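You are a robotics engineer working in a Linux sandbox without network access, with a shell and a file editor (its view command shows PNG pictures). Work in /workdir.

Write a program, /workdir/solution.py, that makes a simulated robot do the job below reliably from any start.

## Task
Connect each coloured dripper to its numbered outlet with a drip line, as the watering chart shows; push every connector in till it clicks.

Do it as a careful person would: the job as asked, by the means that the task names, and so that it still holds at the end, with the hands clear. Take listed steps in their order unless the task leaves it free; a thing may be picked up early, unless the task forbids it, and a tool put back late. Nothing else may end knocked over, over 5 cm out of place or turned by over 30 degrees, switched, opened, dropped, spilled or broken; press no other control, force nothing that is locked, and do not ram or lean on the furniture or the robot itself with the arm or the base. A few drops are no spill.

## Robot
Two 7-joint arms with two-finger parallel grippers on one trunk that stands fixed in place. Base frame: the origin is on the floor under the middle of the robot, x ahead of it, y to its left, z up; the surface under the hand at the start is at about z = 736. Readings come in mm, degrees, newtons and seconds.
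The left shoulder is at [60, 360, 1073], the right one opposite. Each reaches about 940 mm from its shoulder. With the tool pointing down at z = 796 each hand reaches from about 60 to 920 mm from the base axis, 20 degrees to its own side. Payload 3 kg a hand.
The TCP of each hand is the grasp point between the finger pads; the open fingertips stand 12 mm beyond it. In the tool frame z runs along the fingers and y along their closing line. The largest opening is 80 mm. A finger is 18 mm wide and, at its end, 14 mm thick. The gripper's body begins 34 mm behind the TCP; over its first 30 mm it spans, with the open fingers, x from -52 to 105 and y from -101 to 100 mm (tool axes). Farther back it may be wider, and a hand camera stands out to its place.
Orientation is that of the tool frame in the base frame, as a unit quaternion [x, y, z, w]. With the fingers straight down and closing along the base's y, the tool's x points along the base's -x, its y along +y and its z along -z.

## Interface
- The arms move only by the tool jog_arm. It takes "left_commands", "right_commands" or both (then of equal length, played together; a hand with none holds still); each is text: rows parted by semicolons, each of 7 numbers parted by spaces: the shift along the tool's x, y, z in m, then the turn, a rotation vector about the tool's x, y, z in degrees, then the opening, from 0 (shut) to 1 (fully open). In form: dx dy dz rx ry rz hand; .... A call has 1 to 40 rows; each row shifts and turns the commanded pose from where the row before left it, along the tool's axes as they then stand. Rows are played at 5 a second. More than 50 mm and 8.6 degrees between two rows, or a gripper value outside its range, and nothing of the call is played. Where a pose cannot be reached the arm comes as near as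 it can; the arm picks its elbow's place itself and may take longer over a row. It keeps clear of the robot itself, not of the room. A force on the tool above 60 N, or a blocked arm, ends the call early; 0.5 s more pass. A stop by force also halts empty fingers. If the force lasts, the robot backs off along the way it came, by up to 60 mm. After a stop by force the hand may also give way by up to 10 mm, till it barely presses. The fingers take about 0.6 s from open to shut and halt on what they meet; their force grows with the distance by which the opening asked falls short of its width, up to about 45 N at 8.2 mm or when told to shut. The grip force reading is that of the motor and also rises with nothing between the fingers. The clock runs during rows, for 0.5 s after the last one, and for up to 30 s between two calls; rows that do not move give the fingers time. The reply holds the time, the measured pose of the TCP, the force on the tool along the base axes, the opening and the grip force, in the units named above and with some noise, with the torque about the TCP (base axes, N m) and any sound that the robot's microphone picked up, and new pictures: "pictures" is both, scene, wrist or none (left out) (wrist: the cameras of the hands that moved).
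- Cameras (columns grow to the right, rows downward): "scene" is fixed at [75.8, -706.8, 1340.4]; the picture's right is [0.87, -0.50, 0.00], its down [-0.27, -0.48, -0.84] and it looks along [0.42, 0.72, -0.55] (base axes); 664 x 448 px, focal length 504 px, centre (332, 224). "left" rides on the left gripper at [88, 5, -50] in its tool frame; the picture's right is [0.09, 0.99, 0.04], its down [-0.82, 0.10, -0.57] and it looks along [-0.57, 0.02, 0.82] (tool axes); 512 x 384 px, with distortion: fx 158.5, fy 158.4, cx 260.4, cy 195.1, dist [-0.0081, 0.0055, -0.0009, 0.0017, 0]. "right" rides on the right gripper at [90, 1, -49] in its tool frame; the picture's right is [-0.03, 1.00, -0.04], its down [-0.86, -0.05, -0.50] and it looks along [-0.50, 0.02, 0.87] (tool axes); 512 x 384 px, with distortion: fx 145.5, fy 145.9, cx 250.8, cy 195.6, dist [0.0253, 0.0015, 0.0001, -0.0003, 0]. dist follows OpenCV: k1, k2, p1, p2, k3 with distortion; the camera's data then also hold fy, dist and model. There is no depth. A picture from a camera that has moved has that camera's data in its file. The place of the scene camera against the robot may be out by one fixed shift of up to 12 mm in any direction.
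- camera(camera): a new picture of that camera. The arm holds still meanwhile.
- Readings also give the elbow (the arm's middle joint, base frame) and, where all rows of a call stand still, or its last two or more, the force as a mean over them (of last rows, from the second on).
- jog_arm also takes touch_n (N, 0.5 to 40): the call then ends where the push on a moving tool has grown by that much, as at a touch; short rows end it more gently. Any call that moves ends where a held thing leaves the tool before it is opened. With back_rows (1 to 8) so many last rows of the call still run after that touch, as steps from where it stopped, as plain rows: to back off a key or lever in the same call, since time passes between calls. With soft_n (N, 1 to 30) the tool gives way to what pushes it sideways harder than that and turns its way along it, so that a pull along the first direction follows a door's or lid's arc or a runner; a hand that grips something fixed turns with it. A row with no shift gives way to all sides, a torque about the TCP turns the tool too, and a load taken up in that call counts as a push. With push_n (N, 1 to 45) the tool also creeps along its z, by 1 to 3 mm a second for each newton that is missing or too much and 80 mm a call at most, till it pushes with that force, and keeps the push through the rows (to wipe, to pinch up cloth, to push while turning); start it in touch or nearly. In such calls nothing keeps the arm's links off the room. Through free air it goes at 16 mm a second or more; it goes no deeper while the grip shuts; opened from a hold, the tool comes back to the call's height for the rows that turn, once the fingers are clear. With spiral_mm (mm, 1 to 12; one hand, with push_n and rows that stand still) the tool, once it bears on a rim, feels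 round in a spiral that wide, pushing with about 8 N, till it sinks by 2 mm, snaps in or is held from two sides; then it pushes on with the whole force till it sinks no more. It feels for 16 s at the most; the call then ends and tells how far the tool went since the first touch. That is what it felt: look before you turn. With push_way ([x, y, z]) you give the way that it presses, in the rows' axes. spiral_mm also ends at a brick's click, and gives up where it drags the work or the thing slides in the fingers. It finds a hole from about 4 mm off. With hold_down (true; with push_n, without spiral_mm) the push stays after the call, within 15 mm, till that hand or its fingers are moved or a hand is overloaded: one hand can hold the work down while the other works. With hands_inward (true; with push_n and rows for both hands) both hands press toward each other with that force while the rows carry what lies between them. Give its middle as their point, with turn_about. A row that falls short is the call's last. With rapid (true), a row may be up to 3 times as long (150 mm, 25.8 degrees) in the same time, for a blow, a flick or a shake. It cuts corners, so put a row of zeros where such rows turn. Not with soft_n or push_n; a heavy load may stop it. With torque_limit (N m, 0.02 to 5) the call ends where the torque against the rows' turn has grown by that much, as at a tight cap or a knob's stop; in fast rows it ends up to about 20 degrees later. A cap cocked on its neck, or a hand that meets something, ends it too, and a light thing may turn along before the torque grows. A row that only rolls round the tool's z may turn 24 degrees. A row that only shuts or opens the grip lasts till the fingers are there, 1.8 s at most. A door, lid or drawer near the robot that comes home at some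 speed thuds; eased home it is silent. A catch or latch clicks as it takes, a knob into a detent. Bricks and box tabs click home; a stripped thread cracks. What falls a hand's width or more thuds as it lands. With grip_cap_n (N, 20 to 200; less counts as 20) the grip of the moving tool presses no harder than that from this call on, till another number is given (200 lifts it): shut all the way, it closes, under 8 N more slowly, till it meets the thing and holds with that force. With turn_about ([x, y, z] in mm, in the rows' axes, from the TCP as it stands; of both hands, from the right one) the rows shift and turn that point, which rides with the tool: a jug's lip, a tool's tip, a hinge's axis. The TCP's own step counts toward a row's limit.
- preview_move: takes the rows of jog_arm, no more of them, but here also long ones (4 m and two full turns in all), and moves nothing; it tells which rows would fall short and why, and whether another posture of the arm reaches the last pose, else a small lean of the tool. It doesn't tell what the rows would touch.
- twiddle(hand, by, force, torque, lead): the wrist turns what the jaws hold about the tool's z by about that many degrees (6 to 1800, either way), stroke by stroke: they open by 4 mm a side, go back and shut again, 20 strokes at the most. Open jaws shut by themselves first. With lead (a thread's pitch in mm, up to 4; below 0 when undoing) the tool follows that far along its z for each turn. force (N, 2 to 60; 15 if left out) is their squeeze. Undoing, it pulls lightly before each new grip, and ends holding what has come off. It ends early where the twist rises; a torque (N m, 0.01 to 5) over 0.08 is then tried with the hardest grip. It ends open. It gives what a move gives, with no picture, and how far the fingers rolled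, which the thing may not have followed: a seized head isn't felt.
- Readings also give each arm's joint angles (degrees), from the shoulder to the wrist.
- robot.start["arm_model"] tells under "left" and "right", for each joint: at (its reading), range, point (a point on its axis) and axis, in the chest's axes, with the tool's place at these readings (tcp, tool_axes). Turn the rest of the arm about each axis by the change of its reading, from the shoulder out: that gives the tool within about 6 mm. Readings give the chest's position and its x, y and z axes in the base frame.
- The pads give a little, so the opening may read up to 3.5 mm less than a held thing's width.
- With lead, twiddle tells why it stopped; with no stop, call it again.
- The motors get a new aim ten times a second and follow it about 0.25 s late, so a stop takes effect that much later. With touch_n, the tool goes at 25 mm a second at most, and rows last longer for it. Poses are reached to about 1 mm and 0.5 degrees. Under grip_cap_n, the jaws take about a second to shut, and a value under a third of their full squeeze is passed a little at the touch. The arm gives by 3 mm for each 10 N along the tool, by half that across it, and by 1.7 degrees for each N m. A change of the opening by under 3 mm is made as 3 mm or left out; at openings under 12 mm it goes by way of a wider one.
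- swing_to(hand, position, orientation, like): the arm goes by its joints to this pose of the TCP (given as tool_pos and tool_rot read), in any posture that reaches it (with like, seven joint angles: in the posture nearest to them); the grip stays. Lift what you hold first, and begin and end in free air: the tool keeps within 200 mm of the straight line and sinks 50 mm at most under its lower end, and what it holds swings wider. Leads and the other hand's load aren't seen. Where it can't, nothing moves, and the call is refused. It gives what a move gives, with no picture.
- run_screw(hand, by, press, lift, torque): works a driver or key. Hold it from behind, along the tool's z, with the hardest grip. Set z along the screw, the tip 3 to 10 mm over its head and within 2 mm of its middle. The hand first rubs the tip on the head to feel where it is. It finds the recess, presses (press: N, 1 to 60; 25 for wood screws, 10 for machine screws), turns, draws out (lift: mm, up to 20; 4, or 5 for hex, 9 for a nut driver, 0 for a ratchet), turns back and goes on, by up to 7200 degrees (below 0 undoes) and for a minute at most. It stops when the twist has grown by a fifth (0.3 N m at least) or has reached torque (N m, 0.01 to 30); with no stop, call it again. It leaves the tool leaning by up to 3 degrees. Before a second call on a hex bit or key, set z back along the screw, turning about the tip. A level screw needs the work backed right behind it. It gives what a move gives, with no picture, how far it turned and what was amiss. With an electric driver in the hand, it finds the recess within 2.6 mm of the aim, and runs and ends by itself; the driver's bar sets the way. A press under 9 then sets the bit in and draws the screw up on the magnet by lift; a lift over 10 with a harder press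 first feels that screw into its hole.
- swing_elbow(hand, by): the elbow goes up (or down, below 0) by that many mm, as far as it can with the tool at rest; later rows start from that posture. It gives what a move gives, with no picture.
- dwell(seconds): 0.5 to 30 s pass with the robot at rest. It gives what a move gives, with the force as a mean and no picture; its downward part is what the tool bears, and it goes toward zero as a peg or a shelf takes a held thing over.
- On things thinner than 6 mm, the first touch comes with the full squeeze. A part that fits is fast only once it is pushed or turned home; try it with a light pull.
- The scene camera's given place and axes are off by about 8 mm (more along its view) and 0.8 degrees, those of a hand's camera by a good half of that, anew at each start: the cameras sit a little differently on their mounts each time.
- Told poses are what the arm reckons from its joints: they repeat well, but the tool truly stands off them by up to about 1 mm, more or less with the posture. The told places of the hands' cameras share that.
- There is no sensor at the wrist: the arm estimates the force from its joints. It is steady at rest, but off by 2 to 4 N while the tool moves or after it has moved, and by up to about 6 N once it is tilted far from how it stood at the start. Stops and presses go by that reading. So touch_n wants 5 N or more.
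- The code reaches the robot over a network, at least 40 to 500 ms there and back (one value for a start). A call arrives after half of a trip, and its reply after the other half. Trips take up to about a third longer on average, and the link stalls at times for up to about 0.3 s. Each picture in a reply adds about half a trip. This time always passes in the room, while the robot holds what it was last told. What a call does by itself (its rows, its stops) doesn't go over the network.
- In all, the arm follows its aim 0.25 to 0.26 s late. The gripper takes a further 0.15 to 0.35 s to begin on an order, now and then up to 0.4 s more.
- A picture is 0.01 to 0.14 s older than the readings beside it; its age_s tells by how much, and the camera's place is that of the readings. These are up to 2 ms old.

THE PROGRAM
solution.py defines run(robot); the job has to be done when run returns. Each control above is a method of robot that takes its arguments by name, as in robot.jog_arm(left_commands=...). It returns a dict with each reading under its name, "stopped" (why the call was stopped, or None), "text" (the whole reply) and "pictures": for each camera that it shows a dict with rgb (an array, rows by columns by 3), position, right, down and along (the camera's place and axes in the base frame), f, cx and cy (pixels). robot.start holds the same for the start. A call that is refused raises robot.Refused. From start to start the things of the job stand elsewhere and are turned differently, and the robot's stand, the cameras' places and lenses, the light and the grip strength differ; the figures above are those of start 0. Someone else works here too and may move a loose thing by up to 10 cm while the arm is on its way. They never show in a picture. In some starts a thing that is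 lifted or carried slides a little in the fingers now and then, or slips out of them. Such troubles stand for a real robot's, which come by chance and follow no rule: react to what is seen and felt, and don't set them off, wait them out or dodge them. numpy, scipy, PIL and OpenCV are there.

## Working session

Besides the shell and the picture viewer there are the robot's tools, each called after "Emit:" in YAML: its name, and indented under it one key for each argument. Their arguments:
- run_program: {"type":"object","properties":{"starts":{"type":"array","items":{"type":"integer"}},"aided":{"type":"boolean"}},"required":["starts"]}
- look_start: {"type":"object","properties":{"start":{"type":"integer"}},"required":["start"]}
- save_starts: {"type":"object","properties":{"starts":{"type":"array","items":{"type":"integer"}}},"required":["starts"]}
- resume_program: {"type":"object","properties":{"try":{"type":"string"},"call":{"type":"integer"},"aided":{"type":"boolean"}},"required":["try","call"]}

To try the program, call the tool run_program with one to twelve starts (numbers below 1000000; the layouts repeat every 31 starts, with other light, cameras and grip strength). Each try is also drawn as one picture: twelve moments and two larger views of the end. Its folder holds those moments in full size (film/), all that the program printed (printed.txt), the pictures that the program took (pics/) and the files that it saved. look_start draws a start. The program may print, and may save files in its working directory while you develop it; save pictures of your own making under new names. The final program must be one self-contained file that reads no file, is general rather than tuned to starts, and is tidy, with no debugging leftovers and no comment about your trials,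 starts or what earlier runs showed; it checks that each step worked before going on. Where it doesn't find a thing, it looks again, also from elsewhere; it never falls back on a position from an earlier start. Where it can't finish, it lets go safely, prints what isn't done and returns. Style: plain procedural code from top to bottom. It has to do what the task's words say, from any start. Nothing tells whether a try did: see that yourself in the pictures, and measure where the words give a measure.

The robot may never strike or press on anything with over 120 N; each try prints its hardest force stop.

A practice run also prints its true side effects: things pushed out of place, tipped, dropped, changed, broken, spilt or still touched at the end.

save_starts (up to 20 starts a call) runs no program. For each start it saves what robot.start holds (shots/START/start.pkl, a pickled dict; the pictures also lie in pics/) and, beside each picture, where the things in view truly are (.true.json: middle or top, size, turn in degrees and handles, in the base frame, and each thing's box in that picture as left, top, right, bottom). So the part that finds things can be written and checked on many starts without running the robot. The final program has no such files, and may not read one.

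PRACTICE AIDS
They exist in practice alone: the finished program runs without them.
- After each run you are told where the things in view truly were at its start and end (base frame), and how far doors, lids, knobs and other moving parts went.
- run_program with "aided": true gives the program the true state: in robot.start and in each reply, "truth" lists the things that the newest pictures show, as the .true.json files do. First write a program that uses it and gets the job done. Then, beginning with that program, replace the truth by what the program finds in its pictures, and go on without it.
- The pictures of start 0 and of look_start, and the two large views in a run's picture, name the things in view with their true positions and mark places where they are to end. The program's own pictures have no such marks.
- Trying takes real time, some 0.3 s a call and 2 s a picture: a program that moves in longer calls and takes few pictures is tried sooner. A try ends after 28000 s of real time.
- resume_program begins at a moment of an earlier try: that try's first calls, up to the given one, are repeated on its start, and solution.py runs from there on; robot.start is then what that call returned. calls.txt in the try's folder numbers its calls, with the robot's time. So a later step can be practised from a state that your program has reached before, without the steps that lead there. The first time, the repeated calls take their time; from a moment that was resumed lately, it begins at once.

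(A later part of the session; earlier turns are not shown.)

View /workdir/v/b.png

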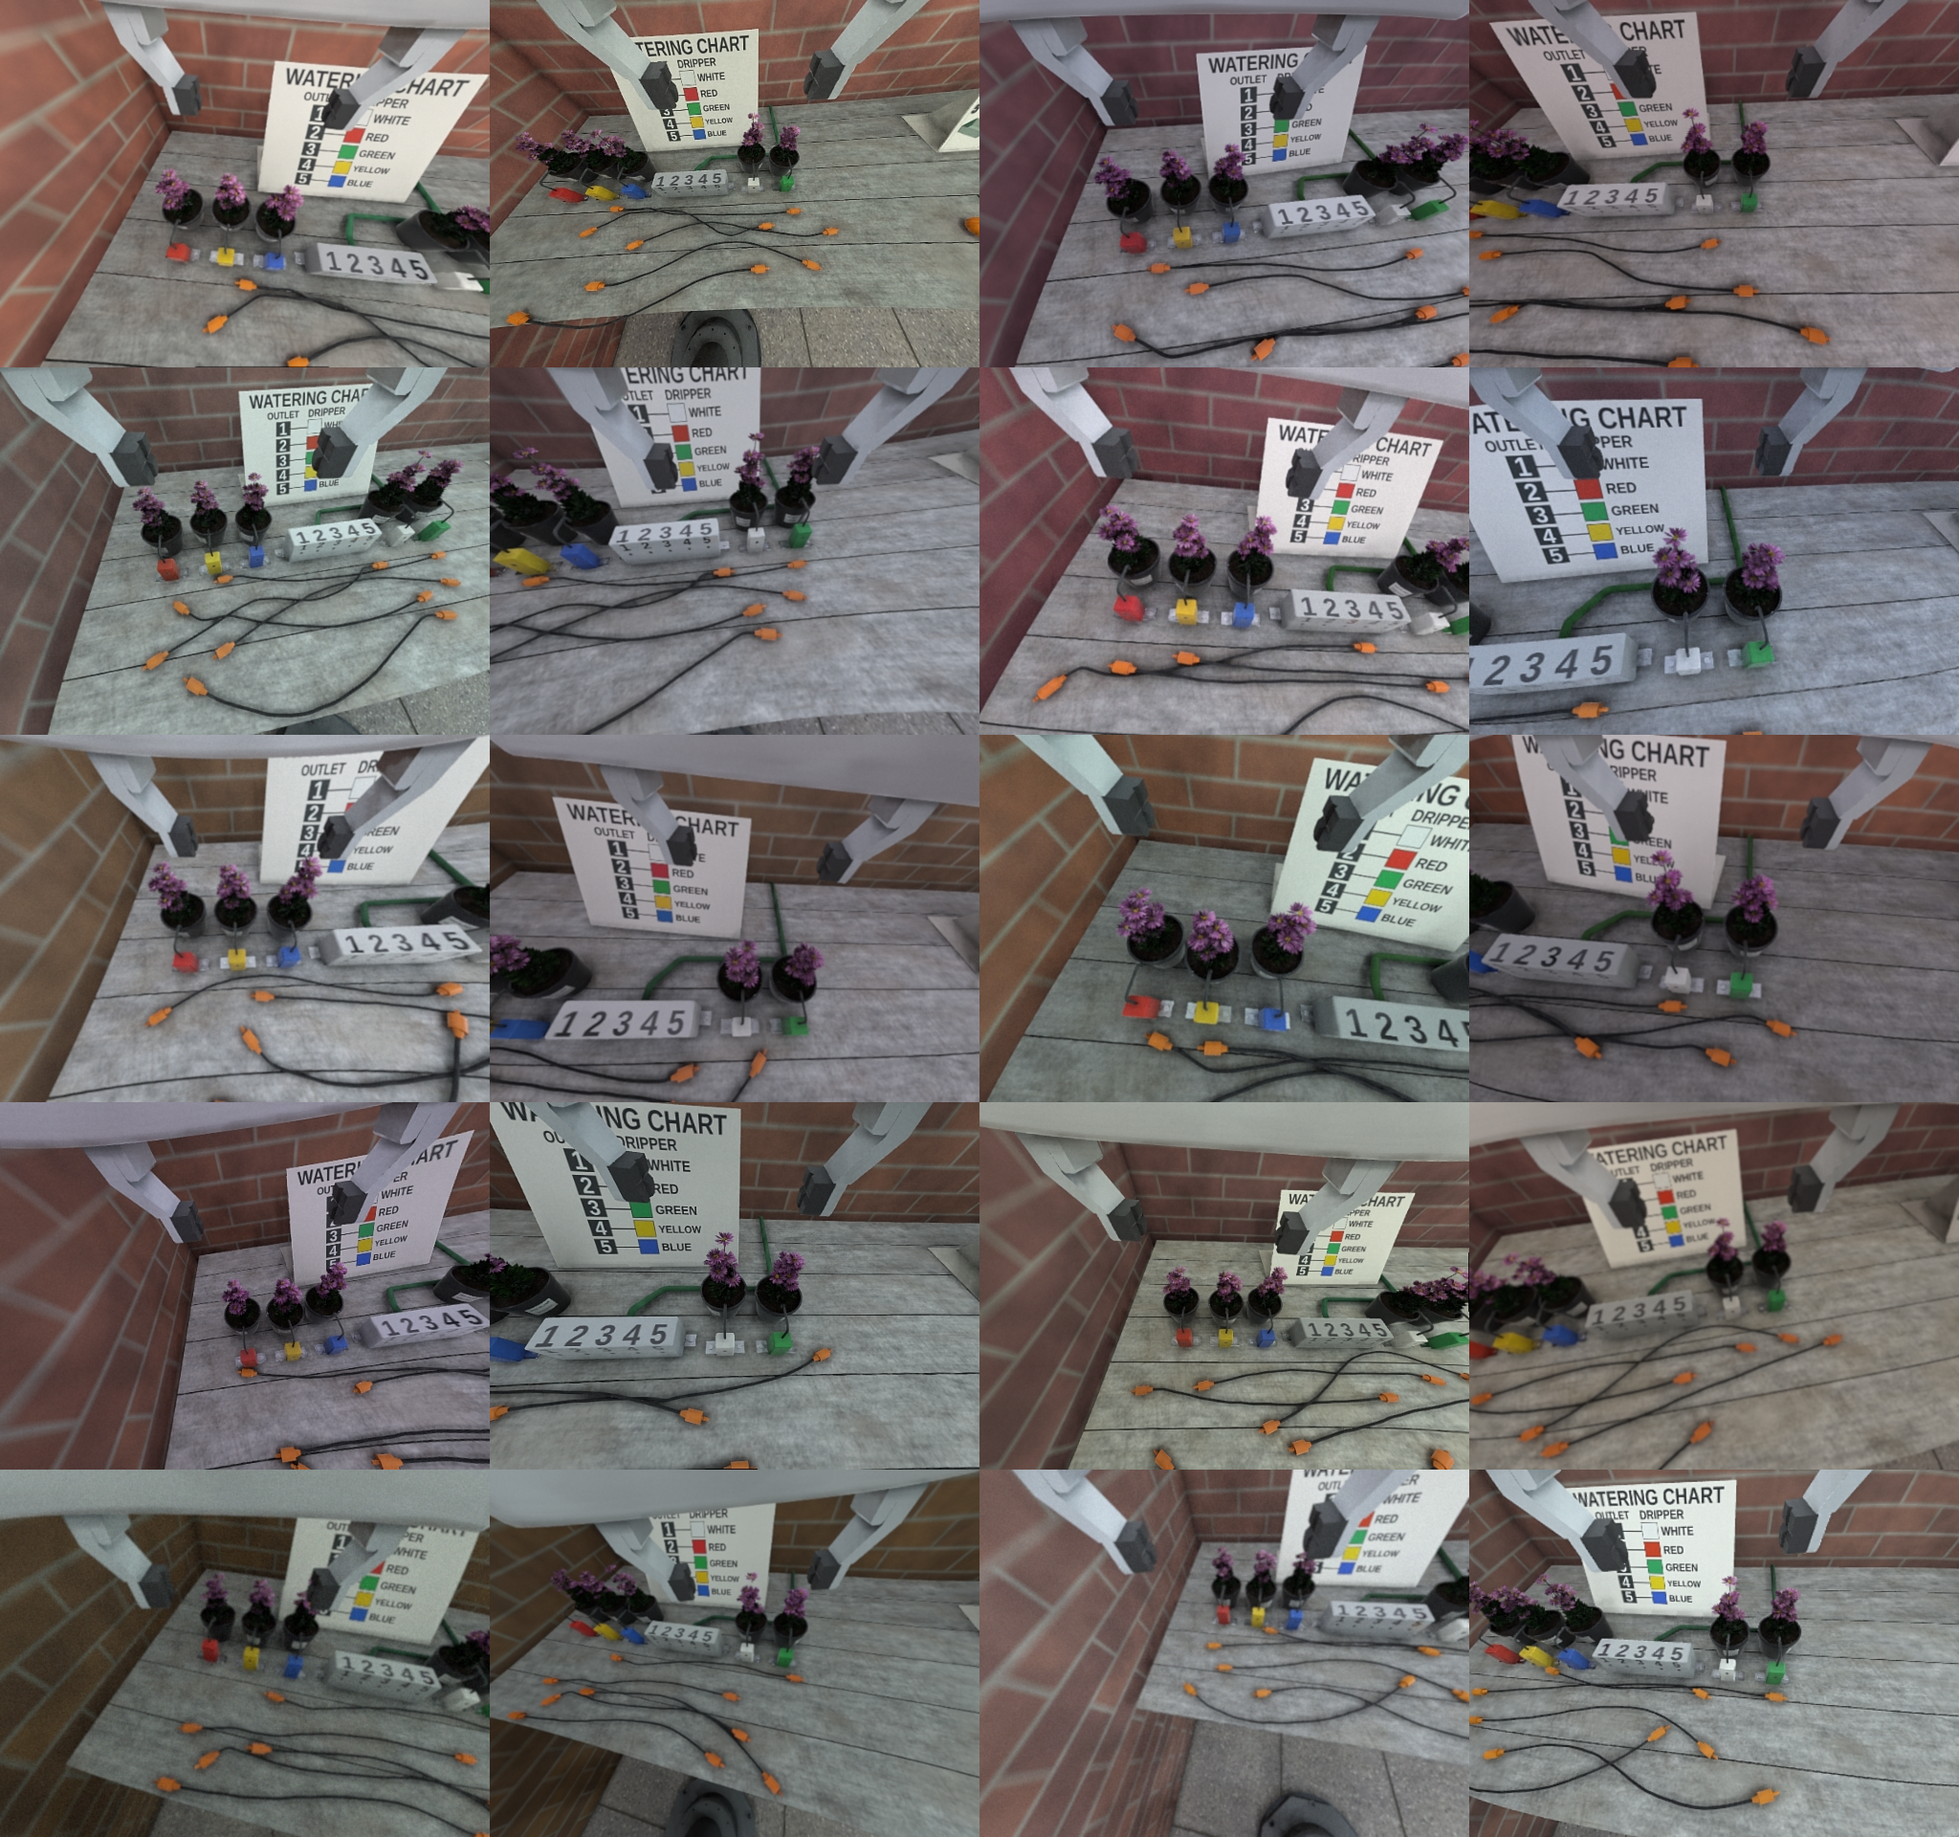

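```bash
cd /workdir; python3 -c "
import cv2,numpy as np,pickle,json,os
from scipy.spatial.transform import Rotation as R
ids=[i for i in range(12,31) if i!=17]
ims=[cv2.resize(cv2.imread(f'shots/{i}/pics/000_scene.png'),(498,336),interpolation=cv2.INTER_AREA) for i in ids]
ims+= [ims[0]*0]*2
cv2.imwrite('v/b.png',np.vstack([np.hstack(ims[i*4:i*4+4]) for i in range(5)]))
np.set_printoptions(precision=2,suppress=True,linewidth=200)
for i in range(31):
    if i==17: continue
    d=pickle.load(open(f'shots/{i}/start.pkl','rb'))
    s=''
    for h in ('left','right'):
        p=d['pictures'][h]; Rm=R.from_quat(d[h+'_tool_rot']).as_matrix()
        s+=f\" | {np.round(d[h+'_tool_pos']).astype(int)} {np.round(Rm.T@(p['position']-d[h+'_tool_pos'])).astype(int)} {Rm.T@p['along']} f{p['f']:.0f} {p.get('model','-')[0]} {p['dist'][0]:.2f}\"
    print(i,s)
"
```

```text
0  | [ 655  221 1080] [ 88   5 -49] [-0.57  0.02  0.82] f158 r -0.01 | [ 505 -190 1110] [ 91   1 -48] [-0.5   0.02  0.86] f146 r 0.03
1  | [ 553  216 1070] [ 86   1 -48] [-0.6  -0.04  0.8 ] f177 r 0.00 | [ 578 -245 1040] [ 93  -4 -44] [-0.51  0.04  0.86] f150 r 0.03
2  | [ 450  302 1093] [ 87   5 -46] [-0.6  -0.05  0.8 ] f193 r 0.04 | [ 480  -69 1007] [ 88   4 -47] [-0.57  0.03  0.82] f175 r 0.04
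3  | [ 486  209 1064] [ 88  -7 -49] [-0.61 -0.05  0.79] f200 r -0.02 | [ 578 -224 1051] [ 94   4 -48] [-0.59 -0.06  0.8 ] f212 r 0.04
4  | [ 511  255 1022] [ 90   1 -44] [-0.51  0.03  0.86] f160 r 0.03 | [ 621 -180 1081] [ 89   2 -49] [-0.61 -0.    0.79] f165 r 0.02
5  | [ 640  218 1050] [ 84  -6 -43] [-0.54 -0.02  0.84] f188 r 0.04 | [ 564 -297 1042] [ 91  -2 -43] [-0.54  0.02  0.84] f209 r 0.03
6  | [ 593  324 1105] [ 93   6 -47] [-0.61  0.04  0.79] f167 r -0.02 | [ 638 -193 1049] [ 94  -5 -47] [-0.59 -0.03  0.81] f180 r 0.02
7  | [ 516  378 1107] [ 86  -5 -49] [-0.62  0.01  0.78] f168 r -0.02 | [ 522 -113 1095] [ 88   5 -48] [-0.58  0.    0.82] f202 r 0.01
8  | [ 553  230 1072] [ 90   2 -48] [-0.62 -0.04  0.78] f193 r -0.02 | [ 503 -259 1064] [ 87   4 -47] [-0.51  0.05  0.86] f150 r -0.02
9  | [ 530  285 1109] [ 90  -5 -45] [-0.51  0.07  0.86] f179 r 0.01 | [ 586 -231 1091] [ 96  -5 -49] [-0.56  0.03  0.82] f198 r 0.03
10  | [ 447  313 1021] [ 89  -2 -43] [-0.6   0.04  0.8 ] f163 r 0.03 | [ 665 -133 1084] [ 93  -4 -49] [-0.62  0.02  0.79] f171 r -0.02
11  | [ 500  304 1090] [ 92   0 -48] [-0.57 -0.03  0.82] f148 r -0.02 | [ 662 -121 1107] [ 93   0 -48] [-0.57 -0.05  0.82] f157 r 0.03
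12  | [ 537  320 1096] [ 83   3 -43] [-0.5   0.02  0.86] f192 r 0.02 | [ 642 -255 1029] [ 88   3 -45] [-0.55 -0.01  0.83] f166 r -0.02
13  | [ 526  331 1026] [ 88   3 -44] [-0.56 -0.03  0.83] f162 r 0.04 | [ 529 -195 1053] [ 94   0 -47] [-0.54  0.04  0.84] f196 r -0.02
14  | [ 626  204 1065] [ 87  -2 -47] [-0.53  0.04  0.85] f152 r 0.03 | [ 570 -289 1046] [ 94   1 -49] [-0.61  0.02  0.79] f170 r -0.03
15  | [ 530  401 1086] [ 94  -5 -47] [-0.54  0.05  0.84] f137 r 0.02 | [ 407  -51 1050] [ 85   1 -45] [-0.62  0.05  0.78] f144 r 0.01
16  | [ 538  352 1002] [ 85  -2 -45] [-0.51  0.01  0.86] f170 r 0.03 | [ 648 -109 1101] [ 88  -2 -47] [-0.61 -0.06  0.79] f214 r 0.04
18  | [ 614  241 1060] [ 86  -1 -41] [-0.57 -0.04  0.82] f165 r 0.00 | [ 575 -390 1041] [ 95   1 -48] [-0.59 -0.01  0.8 ] f172 r -0.01
19  | [ 538  340 1024] [ 91   3 -43] [-0.51 -0.04  0.86] f237 r -0.02 | [ 482  -57 1013] [ 84  -4 -41] [-0.57 -0.07  0.82] f145 r 0.04
20  | [ 480  190 1101] [ 90  -5 -43] [-0.51 -0.    0.86] f187 r 0.04 | [ 620 -258 1114] [ 94  -4 -49] [-0.52 -0.04  0.85] f162 r 0.01
21  | [ 504  177 1121] [ 87  -4 -47] [-0.49 -0.03  0.87] f210 r 0.01 | [ 600 -287 1017] [ 93   0 -45] [-0.57  0.06  0.82] f210 r -0.01
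22  | [ 535  320 1097] [ 83  -4 -43] [-0.6   0.03  0.8 ] f232 r -0.03 | [ 618 -204 1089] [ 89  -4 -45] [-0.58  0.02  0.81] f186 r -0.01
23  | [ 495  163 1105] [ 85  -7 -46] [-0.6  -0.04  0.8 ] f186 r 0.00 | [ 607 -269 1018] [ 91   2 -45] [-0.59  0.02  0.81] f153 r 0.04
24  | [ 514  156 1030] [ 87   6 -47] [-0.59 -0.03  0.81] f158 r 0.01 | [ 624 -261 1096] [ 84   3 -44] [-0.49 -0.07  0.87] f192 r 0.01
25  | [ 584  297 1019] [ 91   0 -45] [-0.59 -0.01  0.81] f194 r 0.04 | [ 572 -236 1068] [ 92  -2 -44] [-0.55 -0.02  0.84] f172 r -0.01
26  | [ 546  247 1030] [ 94   0 -45] [-0.59  0.02  0.81] f194 r 0.02 | [ 548 -222 1020] [ 91  -1 -49] [-0.51  0.05  0.86] f208 r 0.02
27  | [607 110 998] [ 88  -6 -46] [-0.49 -0.04  0.87] f204 r 0.04 | [ 530 -405 1013] [ 83   0 -44] [-0.56 -0.02  0.82] f174 r 0.02
28  | [ 623  293 1050] [ 91   2 -43] [-0.61  0.05  0.79] f170 r 0.01 | [ 576 -220 1046] [ 94  -3 -49] [-0.49 -0.01  0.87] f170 r 0.02
29  | [ 585  276 1038] [ 86   3 -43] [-0.52 -0.06  0.85] f163 r 0.01 | [ 561 -280 1054] [ 92   4 -46] [-0.58 -0.    0.81] f186 r 0.01
30  | [ 530  430 1074] [ 90  -3 -49] [-0.59  0.    0.81] f170 r -0.03 | [ 578 -122 1030] [ 93  -2 -48] [-0.52  0.05  0.85] f198 r -0.03
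```

View /workdir/v/b.png

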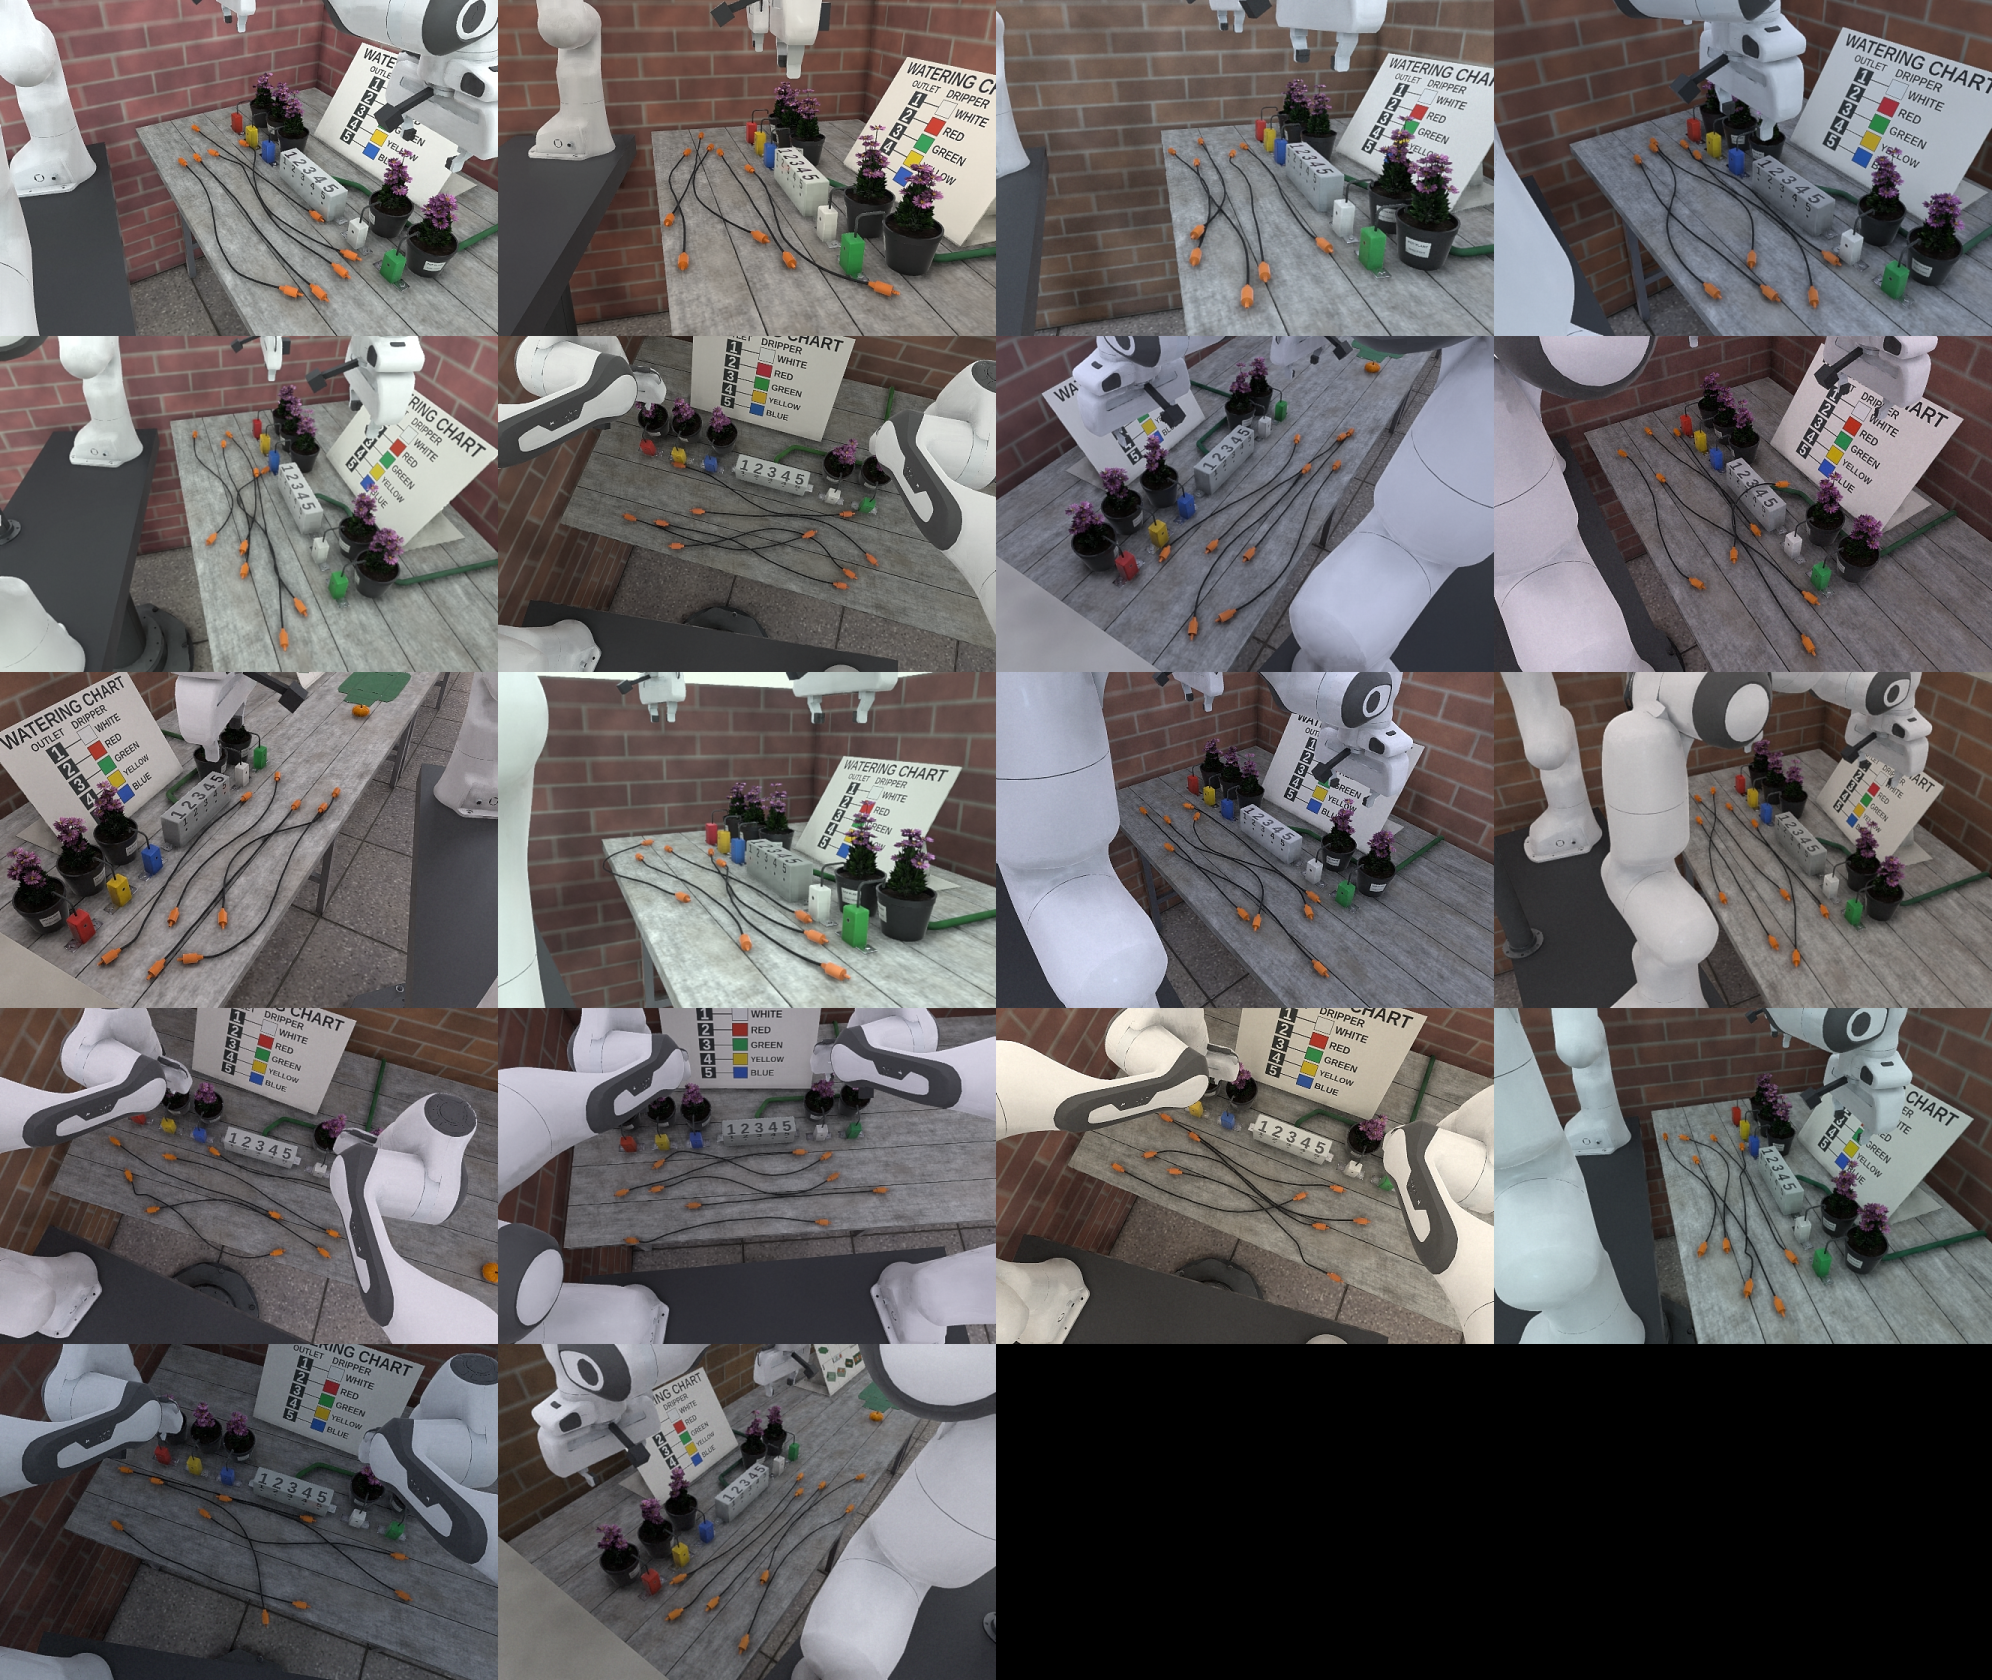

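Emit:
save_starts:
  starts: [31,32,48,51,62,82,1000,5000]

```text
shots/31: start.pkl, pics/000_scene.true.json, pics/000_right.true.json, pics/000_left.true.json
shots/32: start.pkl, pics/000_scene.true.json, pics/000_right.true.json, pics/000_left.true.json
shots/48: start.pkl, pics/000_scene.true.json, pics/000_right.true.json, pics/000_left.true.json
shots/51: start.pkl, pics/000_scene.true.json, pics/000_right.true.json, pics/000_left.true.json
shots/62: start.pkl, pics/000_scene.true.json, pics/000_right.true.json, pics/000_left.true.json
shots/82: start.pkl, pics/000_scene.true.json, pics/000_right.true.json, pics/000_left.true.json
shots/1000: start.pkl, pics/000_scene.true.json, pics/000_right.true.json, pics/000_left.true.json
shots/5000: start.pkl, pics/000_scene.true.json, pics/000_right.true.json, pics/000_left.true.json
```

```bash
cd /workdir; cat > tr.py <<'E'
import json,sys,glob
def things(i):
    out={}
    for f in sorted(glob.glob(f'shots/{i}/pics/*.true.json'),reverse=True):
        for t in json.load(open(f))['things']:
            out.setdefault((t['name'],tuple(t.get('centre',t.get('top',[])))),t)
    return list(out.values())
if __name__=='__main__':
  for i in sys.argv[1:]:
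    print(i,' '.join(f"{t['centre']}y{t['yaw']:.0f}t{t['tilt']}".replace('.0','').replace(' ','') for t in things(i) if t['name']=='line connector'), {(t['name'],str(t.get('size'))) for t in things(i)})
E
python3 tr.py 0 31 62 1 32 20 51 82 48 1000 5000
```

```text
0 [338,303,744]y-8t91 [400,-221,744]y-178t90 [382,171,744]y-1t90 [405,-347,744]y158t90 [569,202,744]y-4t90 [538,-336,744]y-178t90 [465,110,744]y21t90 [480,-418,744]y-170t90 [504,253,744]y30t90 [499,-250,744]y-6t88 {('drip line', 'None'), ('line connector', '[16.0, 16.0, 45.0]'), ('potted aster', '[92.0, 90.0, 176.0]')}
31 [342,297,744]y-14t92 [393,-215,744]y170t90 [383,171,744]y-4t90 [391,-328,744]y139t90 [568,202,744]y-2t90 [538,-336,744]y178t90 [455,100,744]y34t90 [486,-415,744]y-164t90 [504,248,744]y34t90 [498,-249,744]y-8t88 {('drip line', 'None'), ('line connector', '[16.0, 16.0, 45.0]'), ('potted aster', '[92.0, 90.0, 204.0]')}
62 [340,301,744]y-10t92 [396,-220,744]y177t90 [382,171,744]y-3t90 [393,-336,744]y146t90 [569,201,744]y-3t90 [536,-336,744]y-179t90 [455,101,744]y32t90 [484,-416,744]y-165t90 [503,248,744]y34t90 [494,-253,744]y-9t88 {('potted aster', '[92.0, 90.0, 194.0]'), ('drip line', 'None'), ('line connector', '[16.0, 16.0, 45.0]')}
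1 [344,354,740]y2t90 [352,-187,740]y-180t90 [401,139,740]y14t88 [394,-396,740]y171t90 [435,367,740]y-20t90 [426,-166,740]y-173t90 [491,245,740]y7t90 [446,-287,740]y-179t90 [530,321,740]y0t90 [524,-217,740]y-167t90 {('drip line', 'None'), ('line connector', '[16.0, 16.0, 45.0]'), ('potted aster', '[92.0, 90.0, 204.0]')}
32 [344,354,740]y2t90 [352,-187,740]y-180t90 [400,139,740]y15t88 [393,-396,740]y170t90 [436,365,740]y-23t90 [426,-166,740]y-173t90 [480,235,740]y18t90 [454,-290,740]y-172t90 [523,320,740]y4t90 [526,-216,740]y-164t90 {('potted aster', '[92.0, 90.0, 194.0]'), ('drip line', 'None'), ('line connector', '[16.0, 16.0, 45.0]')}
20 [288,309,744]y20t90 [281,-221,744]y-155t90 [587,-98,798]y65t73 [405,-456,744]y-5t90 [397,378,744]y8t90 [472,-155,744]y178t90 [345,146,744]y10t90 [472,-376,744]y-165t90 [474,325,744]y-2t91 [387,-195,745]y152t86 {('drip line', 'None'), ('line connector', '[16.0, 16.0, 45.0]'), ('potted aster', '[92.0, 90.0, 204.0]')}
51 [282,305,744]y26t90 [283,-220,744]y-153t90 [594,-95,791]y56t68 [408,-453,744]y-5t90 [397,378,744]y8t90 [472,-155,744]y178t90 [341,147,744]y11t90 [473,-374,744]y-165t90 [474,325,744]y-2t91 [389,-196,745]y152t85 {('potted aster', '[92.0, 90.0, 194.0]'), ('drip line', 'None'), ('line connector', '[16.0, 16.0, 45.0]')}
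82 [286,-219,744]y-151t90 [589,-94,797]y63t72 [406,-453,744]y-5t90 [397,378,744]y8t90 [472,-155,744]y178t90 [339,145,744]y14t90 [472,-377,744]y-166t90 [474,324,744]y-2t91 [387,-196,745]y152t86 {('potted aster', '[92.0, 90.0, 204.0]'), ('drip line', 'None'), ('line connector', '[16.0, 16.0, 45.0]'), ('potted aster', '[92.0, 90.0, 175.0]')}
48 [474,296,755]y-58t90 [334,-195,755]y-161t90 [448,174,755]y-10t90 [356,-334,755]y145t90 [526,220,755]y-152t90 [536,-309,755]y-7t90 [540,136,755]y18t90 [423,-334,755]y133t90 [623,318,755]y-13t90 [494,-208,755]y166t90 {('drip line', 'None'), ('line connector', '[16.0, 16.0, 45.0]'), ('potted aster', '[92.0, 90.0, 176.0]')}
1000 [486,348,755]y-11t90 [379,-177,755]y156t90 [535,195,755]y-6t90 [339,-289,755]y136t90 [522,288,755]y30t90 [417,-228,755]y150t90 [649,152,755]y-23t90 [540,-373,755]y164t90 [577,324,755]y0t90 [502,-207,755]y163t90 {('drip line', 'None'), ('line connector', '[16.0, 16.0, 45.0]'), ('potted aster', '[92.0, 90.0, 204.0]')}
5000 [569,406,742]y-40t90 [577,-96,742]y-134t88 [555,231,742]y8t90 [464,-286,742]y-171t90 [624,320,742]y-2t90 [536,-192,742]y140t90 [736,187,742]y-22t90 [627,-339,742]y166t90 [694,350,742]y-2t90 [649,-184,742]y158t87 {('drip line', 'None'), ('line connector', '[16.0, 16.0, 45.0]'), ('potted aster', '[92.0, 90.0, 204.0]')}
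```

Emit:
look_start:
  start: 20

```text
time: 0.0
left_tool_pos: [480.1, 190.5, 1101.4]
left_tool_rot: [0.0, 1.0, 0.0, 0.0]
left_wrist_force: [0.0, 0.0, 0.0]
left_moment: [0.0, 0.0, 0.0]
left_opening: 79.9
left_gripper_force: 0.0
left_joint angles: [12.1, -17.9, 9.1, 133.1, 3.1, 64.6, 19.4]
left_elbow: [38.0, 350.7, 1398.9]
right_tool_pos: [619.9, -257.7, 1113.6]
right_tool_rot: [0.002, 1.0, 0.0, 0.0]
right_wrist_force: [0.0, 0.0, 0.0]
right_moment: [0.0, 0.0, 0.0]
right_opening: 79.9
right_gripper_force: 0.1
right_joint angles: [6.0, 2.1, 4.4, 109.6, -0.1, 68.3, 10.6]
right_elbow: [151.9, -344.1, 1386.0]
chest position: [0.1, 0.1, 1072.8]
chest axes: [[1.0, -0.0001, 0.0], [0.0001, 1.0, 0.0], [0.0, 0.0, 1.0]]
pictures: runs/004_start20/pics/000_scene.png, runs/004_start20/pics/000_right.png, runs/004_start20/pics/000_left.png
```

```bash
cd /workdir; python3 -c "
import cv2,numpy as np
ims=[cv2.imread(f'shots/{i}/pics/000_scene.png') for i in (31,32,48,51,62,82,1000,5000,20)]
cv2.imwrite('v/b.png',np.vstack([np.hstack(ims[i*3:i*3+3]) for i in range(3)]))
"
```

```text
(no output)
```

View /workdir/v/b.png

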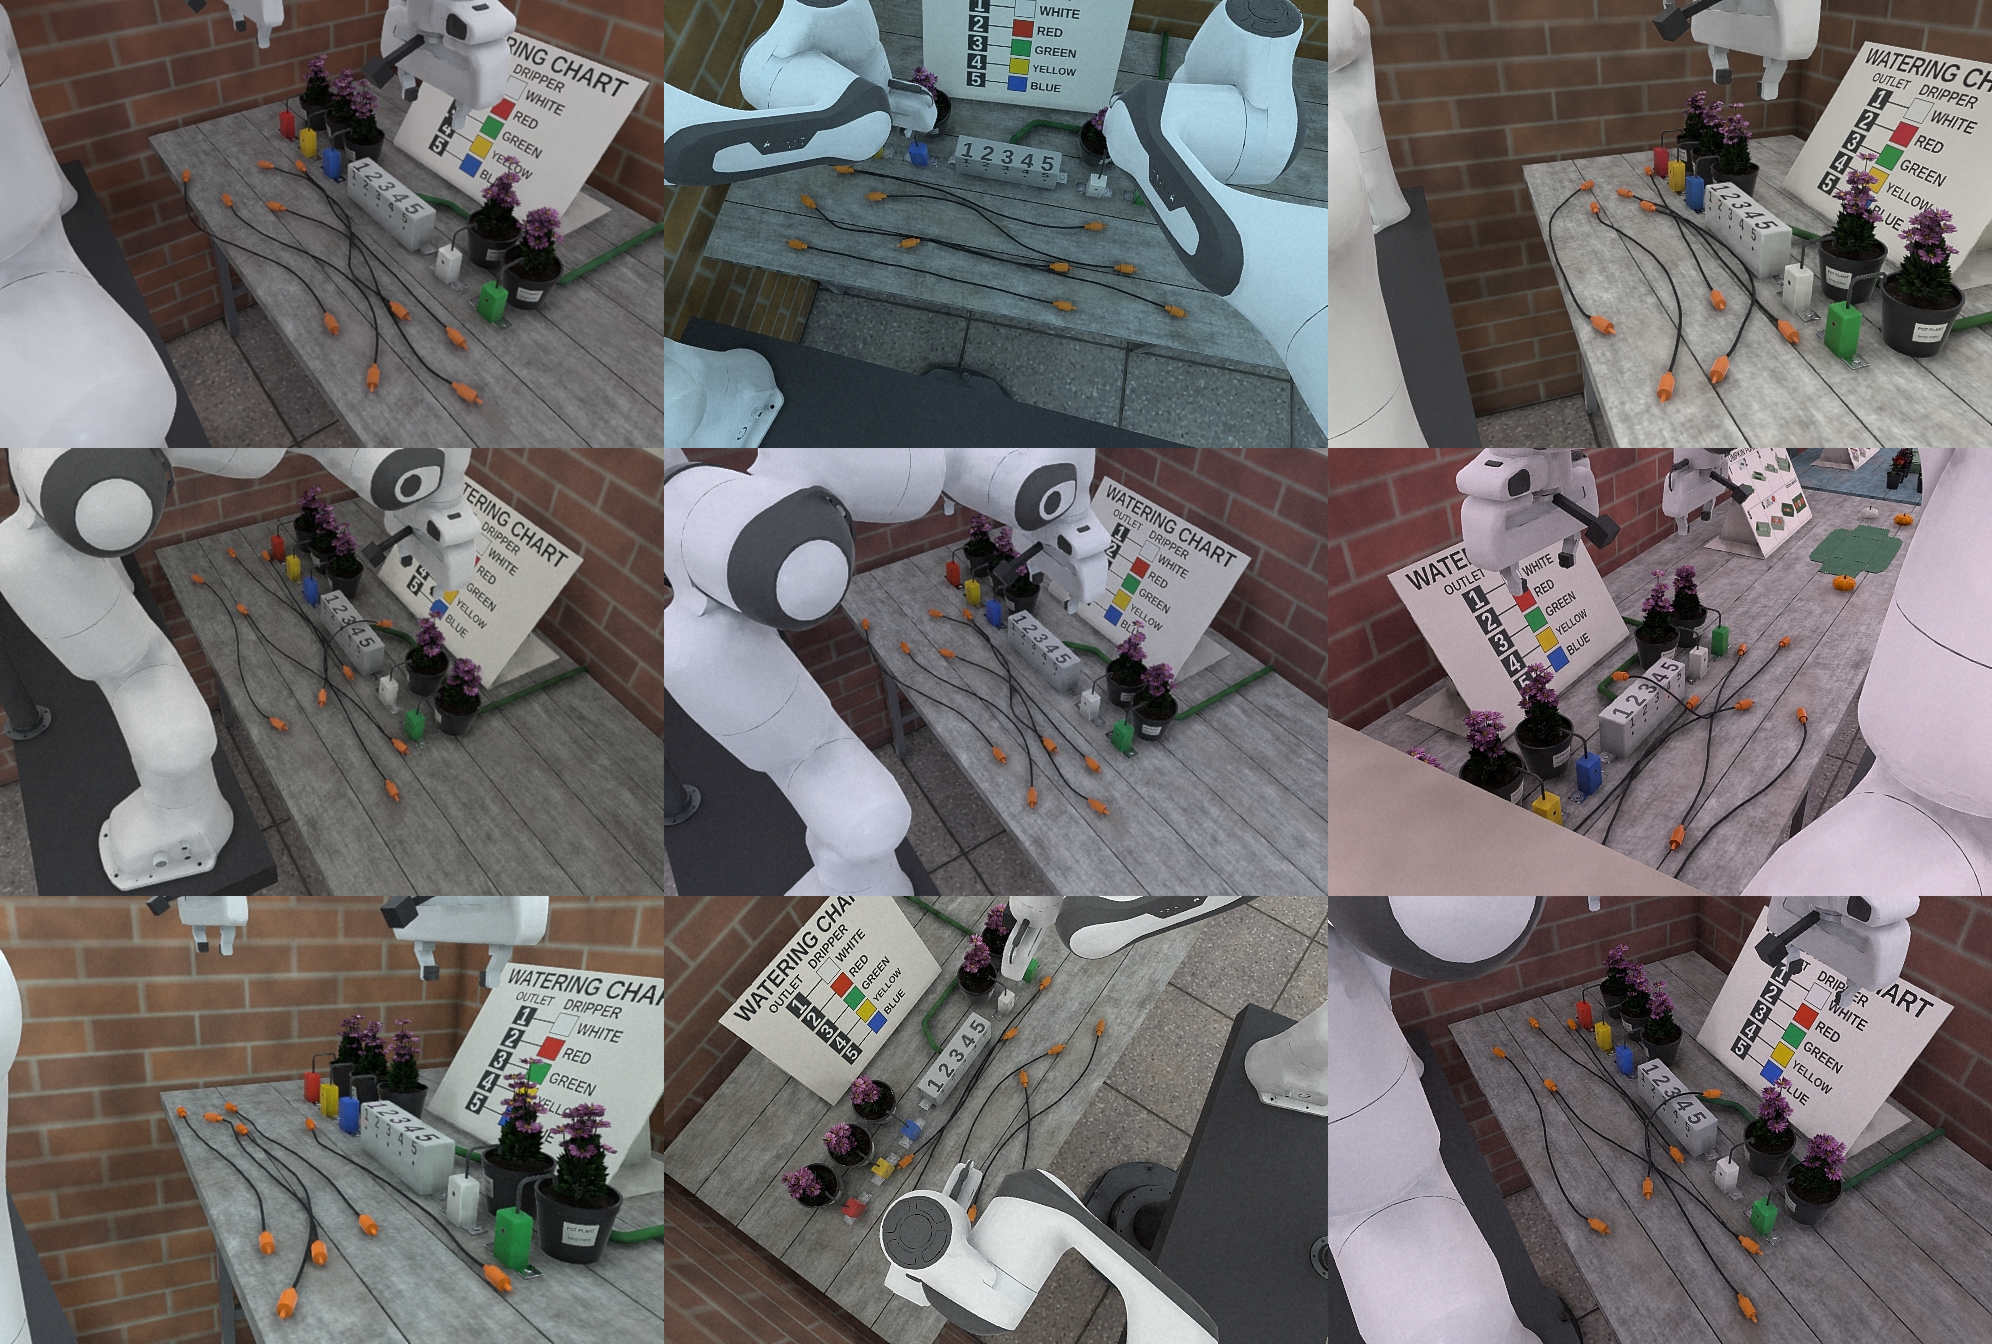

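```bash
cd /workdir; mkdir -p exp; cat > exp/base.py <<'E'
import numpy as np, cv2, pickle, time
from scipy.spatial.transform import Rotation as Rot
S={}
LOG=[]
def note(r):
    S.update({k:v for k,v in r.items()})
    LOG.append(r)
    return r
def pose(h):
    return np.array(S[h+'_tool_pos'],float), Rot.from_quat(S[h+'_tool_rot']).as_matrix()
def ori(yaw=0,pitch=0,roll=0):
    return Rot.from_euler('ZXY',[yaw,roll,-pitch],degrees=True).as_matrix()@np.diag([-1.,1,-1])
GR={'left':1.0,'right':1.0}
def rows(p,R,way,g,step=45,turn=8):
    out=[]
    for q,Q in way:
        q=np.array(q,float)
        rv=Rot.from_matrix(R.T@Q).as_rotvec()
        n=max(1,int(np.ceil(max(np.linalg.norm(q-p)/step,np.degrees(np.linalg.norm(rv))/turn))))
        d=(q-p)/n
        for i in range(n):
            out.append([*(R.T@d/1000),*np.degrees(rv/n),g])
            R=R@Rot.from_rotvec(rv/n).as_matrix()
        p=q
    return out
def txt(rs): return '; '.join(' '.join(f'{v:.6f}' for v in r) for r in rs)
def move(robot,h,way,g=None,step=45,turn=8,pics=None,still=0,**kw):
    if g is not None: GR[h]=g/80
    rs=rows(*pose(h),way,GR[h],step,turn)+[[0]*6+[GR[h]]]*still
    for i in range(0,len(rs),40):
        k=dict(kw)
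        if pics and i+40>=len(rs): k['pictures']=pics
        t=time.time()
        r=note(robot.jog_arm(**{h+'_commands':txt(rs[i:i+40])},**k))
        if r['stopped']: print('STOP',r['stopped']); break
    p,R=pose(h)
    if way: print(h,'t',S['time'],'err',np.round(p-way[-1][0],1),np.round(np.degrees(Rot.from_matrix(R.T@way[-1][1]).magnitude()),1),'F',S[h+'_wrist_force'],'q',S[h+'_joint angles'])
    return r
def save():
    pickle.dump(LOG,open('log.pkl','wb'))
E
cat > exp/e1.py <<'E'
def run(robot):
    note(robot.start)
    try:
        move(robot,'left',[([400,330,1050],ori())])
        h='right'
        for p,o in [([480,-250,900],(0,-30,0)),([480,-50,900],(0,-30,0)),([450,-150,900],(-60,-20,0)),([450,-150,900],(60,-20,0)),([450,-150,900],(0,0,25)),([450,-150,900],(0,0,-25)),
                    ([520,-230,830],(0,10,0)),([520,-150,830],(0,10,0)),([540,-190,800],(0,10,0)),([540,-60,800],(0,10,0)),([540,0,800],(0,10,0)),([540,50,800],(0,10,0)),([540,0,850],(0,10,0)),([560,0,950],(0,25,0))]:
            r=move(robot,h,[(p,ori(*o))],pics='wrist',still=1)
        print(r['text']); print([k for k in r])
        move(robot,h,[([450,-300,950],ori())])
        for y in (-90,-110,-130,-150):
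            r=robot.preview_move(right_commands=txt(rows(*pose(h),[([400,-220,760],ori(y,10))],1)))
            print(y,r)
        move(robot,h,[([400,-220,850],ori(-130,10))],pics='both')
        move(robot,h,[([450,-60,900],ori(0,0))],g=16)
        h='left'
        for p,o in [([450,180,960],(-90,30,0)),([450,150,900],(-90,50,0)),([480,250,950],(0,-30,0)),([520,250,830],(0,10,0)),([520,180,830],(0,10,0)),([520,300,830],(0,10,0))]:
            r=move(robot,h,[(p,ori(*o))],pics='wrist',still=1)
        r=robot.camera(camera='left'); print(r['text'],[k for k in r])
    finally: save()
E
cat exp/base.py exp/e1.py > solution.py
```

```text
(no output)
```

Emit:
run_program:
  starts: [0]
  aided: true

```text
start 0: the program ran to its end; ended at 58 s after 29 calls; force stops 0; side effects: none; picture: runs/005_start0/film.png
truly, at the start (base frame, mm): drip line middle [349.0, 41.0, 737.0]; line connector middle [338.0, 303.0, 744.0], turned -8.0 degrees; line connector middle [400.0, -221.0, 744.0], turned -178.0 degrees; drip line middle [430.0, -89.0, 738.0]; line connector middle [382.0, 171.0, 744.0], turned -1.0 degrees; line connector middle [405.0, -347.0, 744.0], turned 158.0 degrees; drip line middle [546.0, -66.0, 738.0]; line connector middle [569.0, 202.0, 744.0], turned -4.0 degrees; line connector middle [538.0, -336.0, 744.0], turned -178.0 degrees; drip line middle [493.0, -152.0, 740.0]; line connector middle [465.0, 110.0, 744.0], turned 21.0 degrees; line connector middle [480.0, -418.0, 744.0], turned -170.0 degrees; drip line middle [526.0, 3.0, 742.0]; line connector middle [504.0, 253.0, 744.0], turned 30.0 degrees; line connector middle [499.0, -250.0, 744.0], turned -6.0 degrees; potted aster middle [710.0, 249.0, 824.0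], turned -108.0 degrees
truly, at the end (base frame, mm): drip line middle [349.0, 41.0, 737.0]; line connector middle [338.0, 303.0, 744.0], turned -8.0 degrees; line connector middle [400.0, -221.0, 744.0], turned -178.0 degrees; drip line middle [430.0, -89.0, 738.0]; line connector middle [382.0, 171.0, 744.0], turned -1.0 degrees; line connector middle [405.0, -347.0, 744.0], turned 158.0 degrees; drip line middle [546.0, -66.0, 738.0]; line connector middle [569.0, 202.0, 744.0], turned -4.0 degrees; line connector middle [538.0, -336.0, 744.0], turned -178.0 degrees; drip line middle [493.0, -152.0, 740.0]; line connector middle [465.0, 110.0, 744.0], turned 21.0 degrees; line connector middle [480.0, -418.0, 744.0], turned -170.0 degrees; drip line middle [526.0, 3.0, 742.0]; line connector middle [504.0, 253.0, 744.0], turned 30.0 degrees; line connector middle [499.0, -250.0, 744.0], turned -6.0 degrees; potted aster middle [702.0, 357.0, 823.0], turned -100.0 degrees
lt': 90, 'foot_top_z': [734.0, 753.0]}, {'name': 'drip line', 'centre': [546.0, -66.0, 738.0], 'corners': [[537.0, -315.0, 744.0], [537.0, -315.0, 744.0], [567.0, 182.0, 744.0], [567.0, 182.0, 744.0]], 'top_z': 744.0}, {'name': 'line connector', 'centre': [569.0, 202.0, 744.0], 'size': [16.0, 16.0, 45.0], 'yaw': -4.0, 'tilt': 90, 'foot_top_z': [734.0, 753.0]}, {'name': 'line connector', 'centre': [538.0, -336.0, 744.0], 'size': [16.0, 16.0, 45.0], 'yaw': -178.0, 'tilt': 90, 'foot_top_z': [734.0, 753.0]}, {'name': 'drip line', 'centre': [493.0, -152.0, 740.0], 'corners': [[472.0, 91.0, 744.0], [477.0, -398.0, 744.0], [477.0, -398.0, 744.0], [472.0, 91.0, 744.0]], 'top_z': 744.0}, {'name': 'line connector', 'centre': [465.0, 110.0, 744.0], 'size': [16.0, 16.0, 45.0], 'yaw': 21.0, 'tilt': 90, 'foot_top_z':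 [734.0, 753.0]}, {'name': 'line connector', 'centre': [480.0, -418.0, 744.0], 'size': [16.0, 16.0, 45.0], 'yaw': -170.0, 'tilt': 90, 'foot_top_z': [734.0, 753.0]}, {'name': 'drip line', 'centre': [526.0, 3.0, 742.0], 'corners': [[497.0, -230.0, 745.0], [497.0, -230.0, 745.0], [515.0, 235.0, 744.0], [515.0, 235.0, 744.0]], 'top_z': 751.0}, {'name': 'line connector', 'centre': [504.0, 253.0, 744.0], 'size': [16.0, 16.0, 45.0], 'yaw': 30.0, 'tilt': 90, 'foot_top_z': [735.0, 753.0]}, {'name': 'line connector', 'centre': [499.0, -250.0, 744.0], 'size': [16.0, 16.0, 45.0], 'yaw': -6.0, 'tilt': 88, 'foot_top_z': [734.0, 754.0]}, {'name': 'potted aster', 'centre': [694.0, -320.0, 823.0], 'size': [92.0, 90.0, 175.0], 'yaw': -44.0, 'tilt': 0, 'foot_top_z': [736.0, 911.0]}], 'pictures': {}}
right t 38.1 err [ 1.   1.2 -0.2] 0.5 F [-0.4, -2.1, -0.5] q [-63.1, -38.8, 96.7, 151.9, 50.9, 48.1, 118.9]
right t 42.4 err [-0.8  0.5  0.4] 0.2 F [-0.9, -2.2, -0.1] q [-73.7, -17.9, 113.0, 137.8, 27.2, 38.2, 18.3]
left t 45.7 err [0.8 0.  0.3] 0.2 F [1.1, -0.6, 0.0] q [56.3, -15.2, -38.4, 153.7, 36.1, 33.9, -101.4]
left t 48.0 err [-1.7  0.6 -0.2] 0.2 F [0.5, -1.9, 2.3] q [66.9, 3.3, -51.1, 149.6, 82.3, 50.6, -143.0]
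left t 52.0 err [-0.5 -0.4 -0.2] 0.2 F [-0.2, -0.4, -0.9] q [56.7, 10.6, -45.5, 125.6, 12.5, 77.5, 3.7]
left t 54.2 err [-0.2 -0.4  0. ] 0.3 F [-1.3, -0.8, -0.2] q [50.9, 17.2, -30.9, 146.9, 30.7, 10.3, -7.9]
left t 55.5 err [-0.2  0.4  0.1] 0.3 F [-1.3, -1.2, -0.5] q [60.0, 20.1, -32.7, 143.2, 27.1, 12.2, 3.3]
left t 57.2 err [ 0.3 -0.2 -0.3] 0.3 F [0.0, 0.7, 0.0] q [43.4, 16.0, -29.1, 148.5, 32.7, 9.0, -16.1]
taken ['stopped', 'text', 'taken', 'truth', 'pictures']
```

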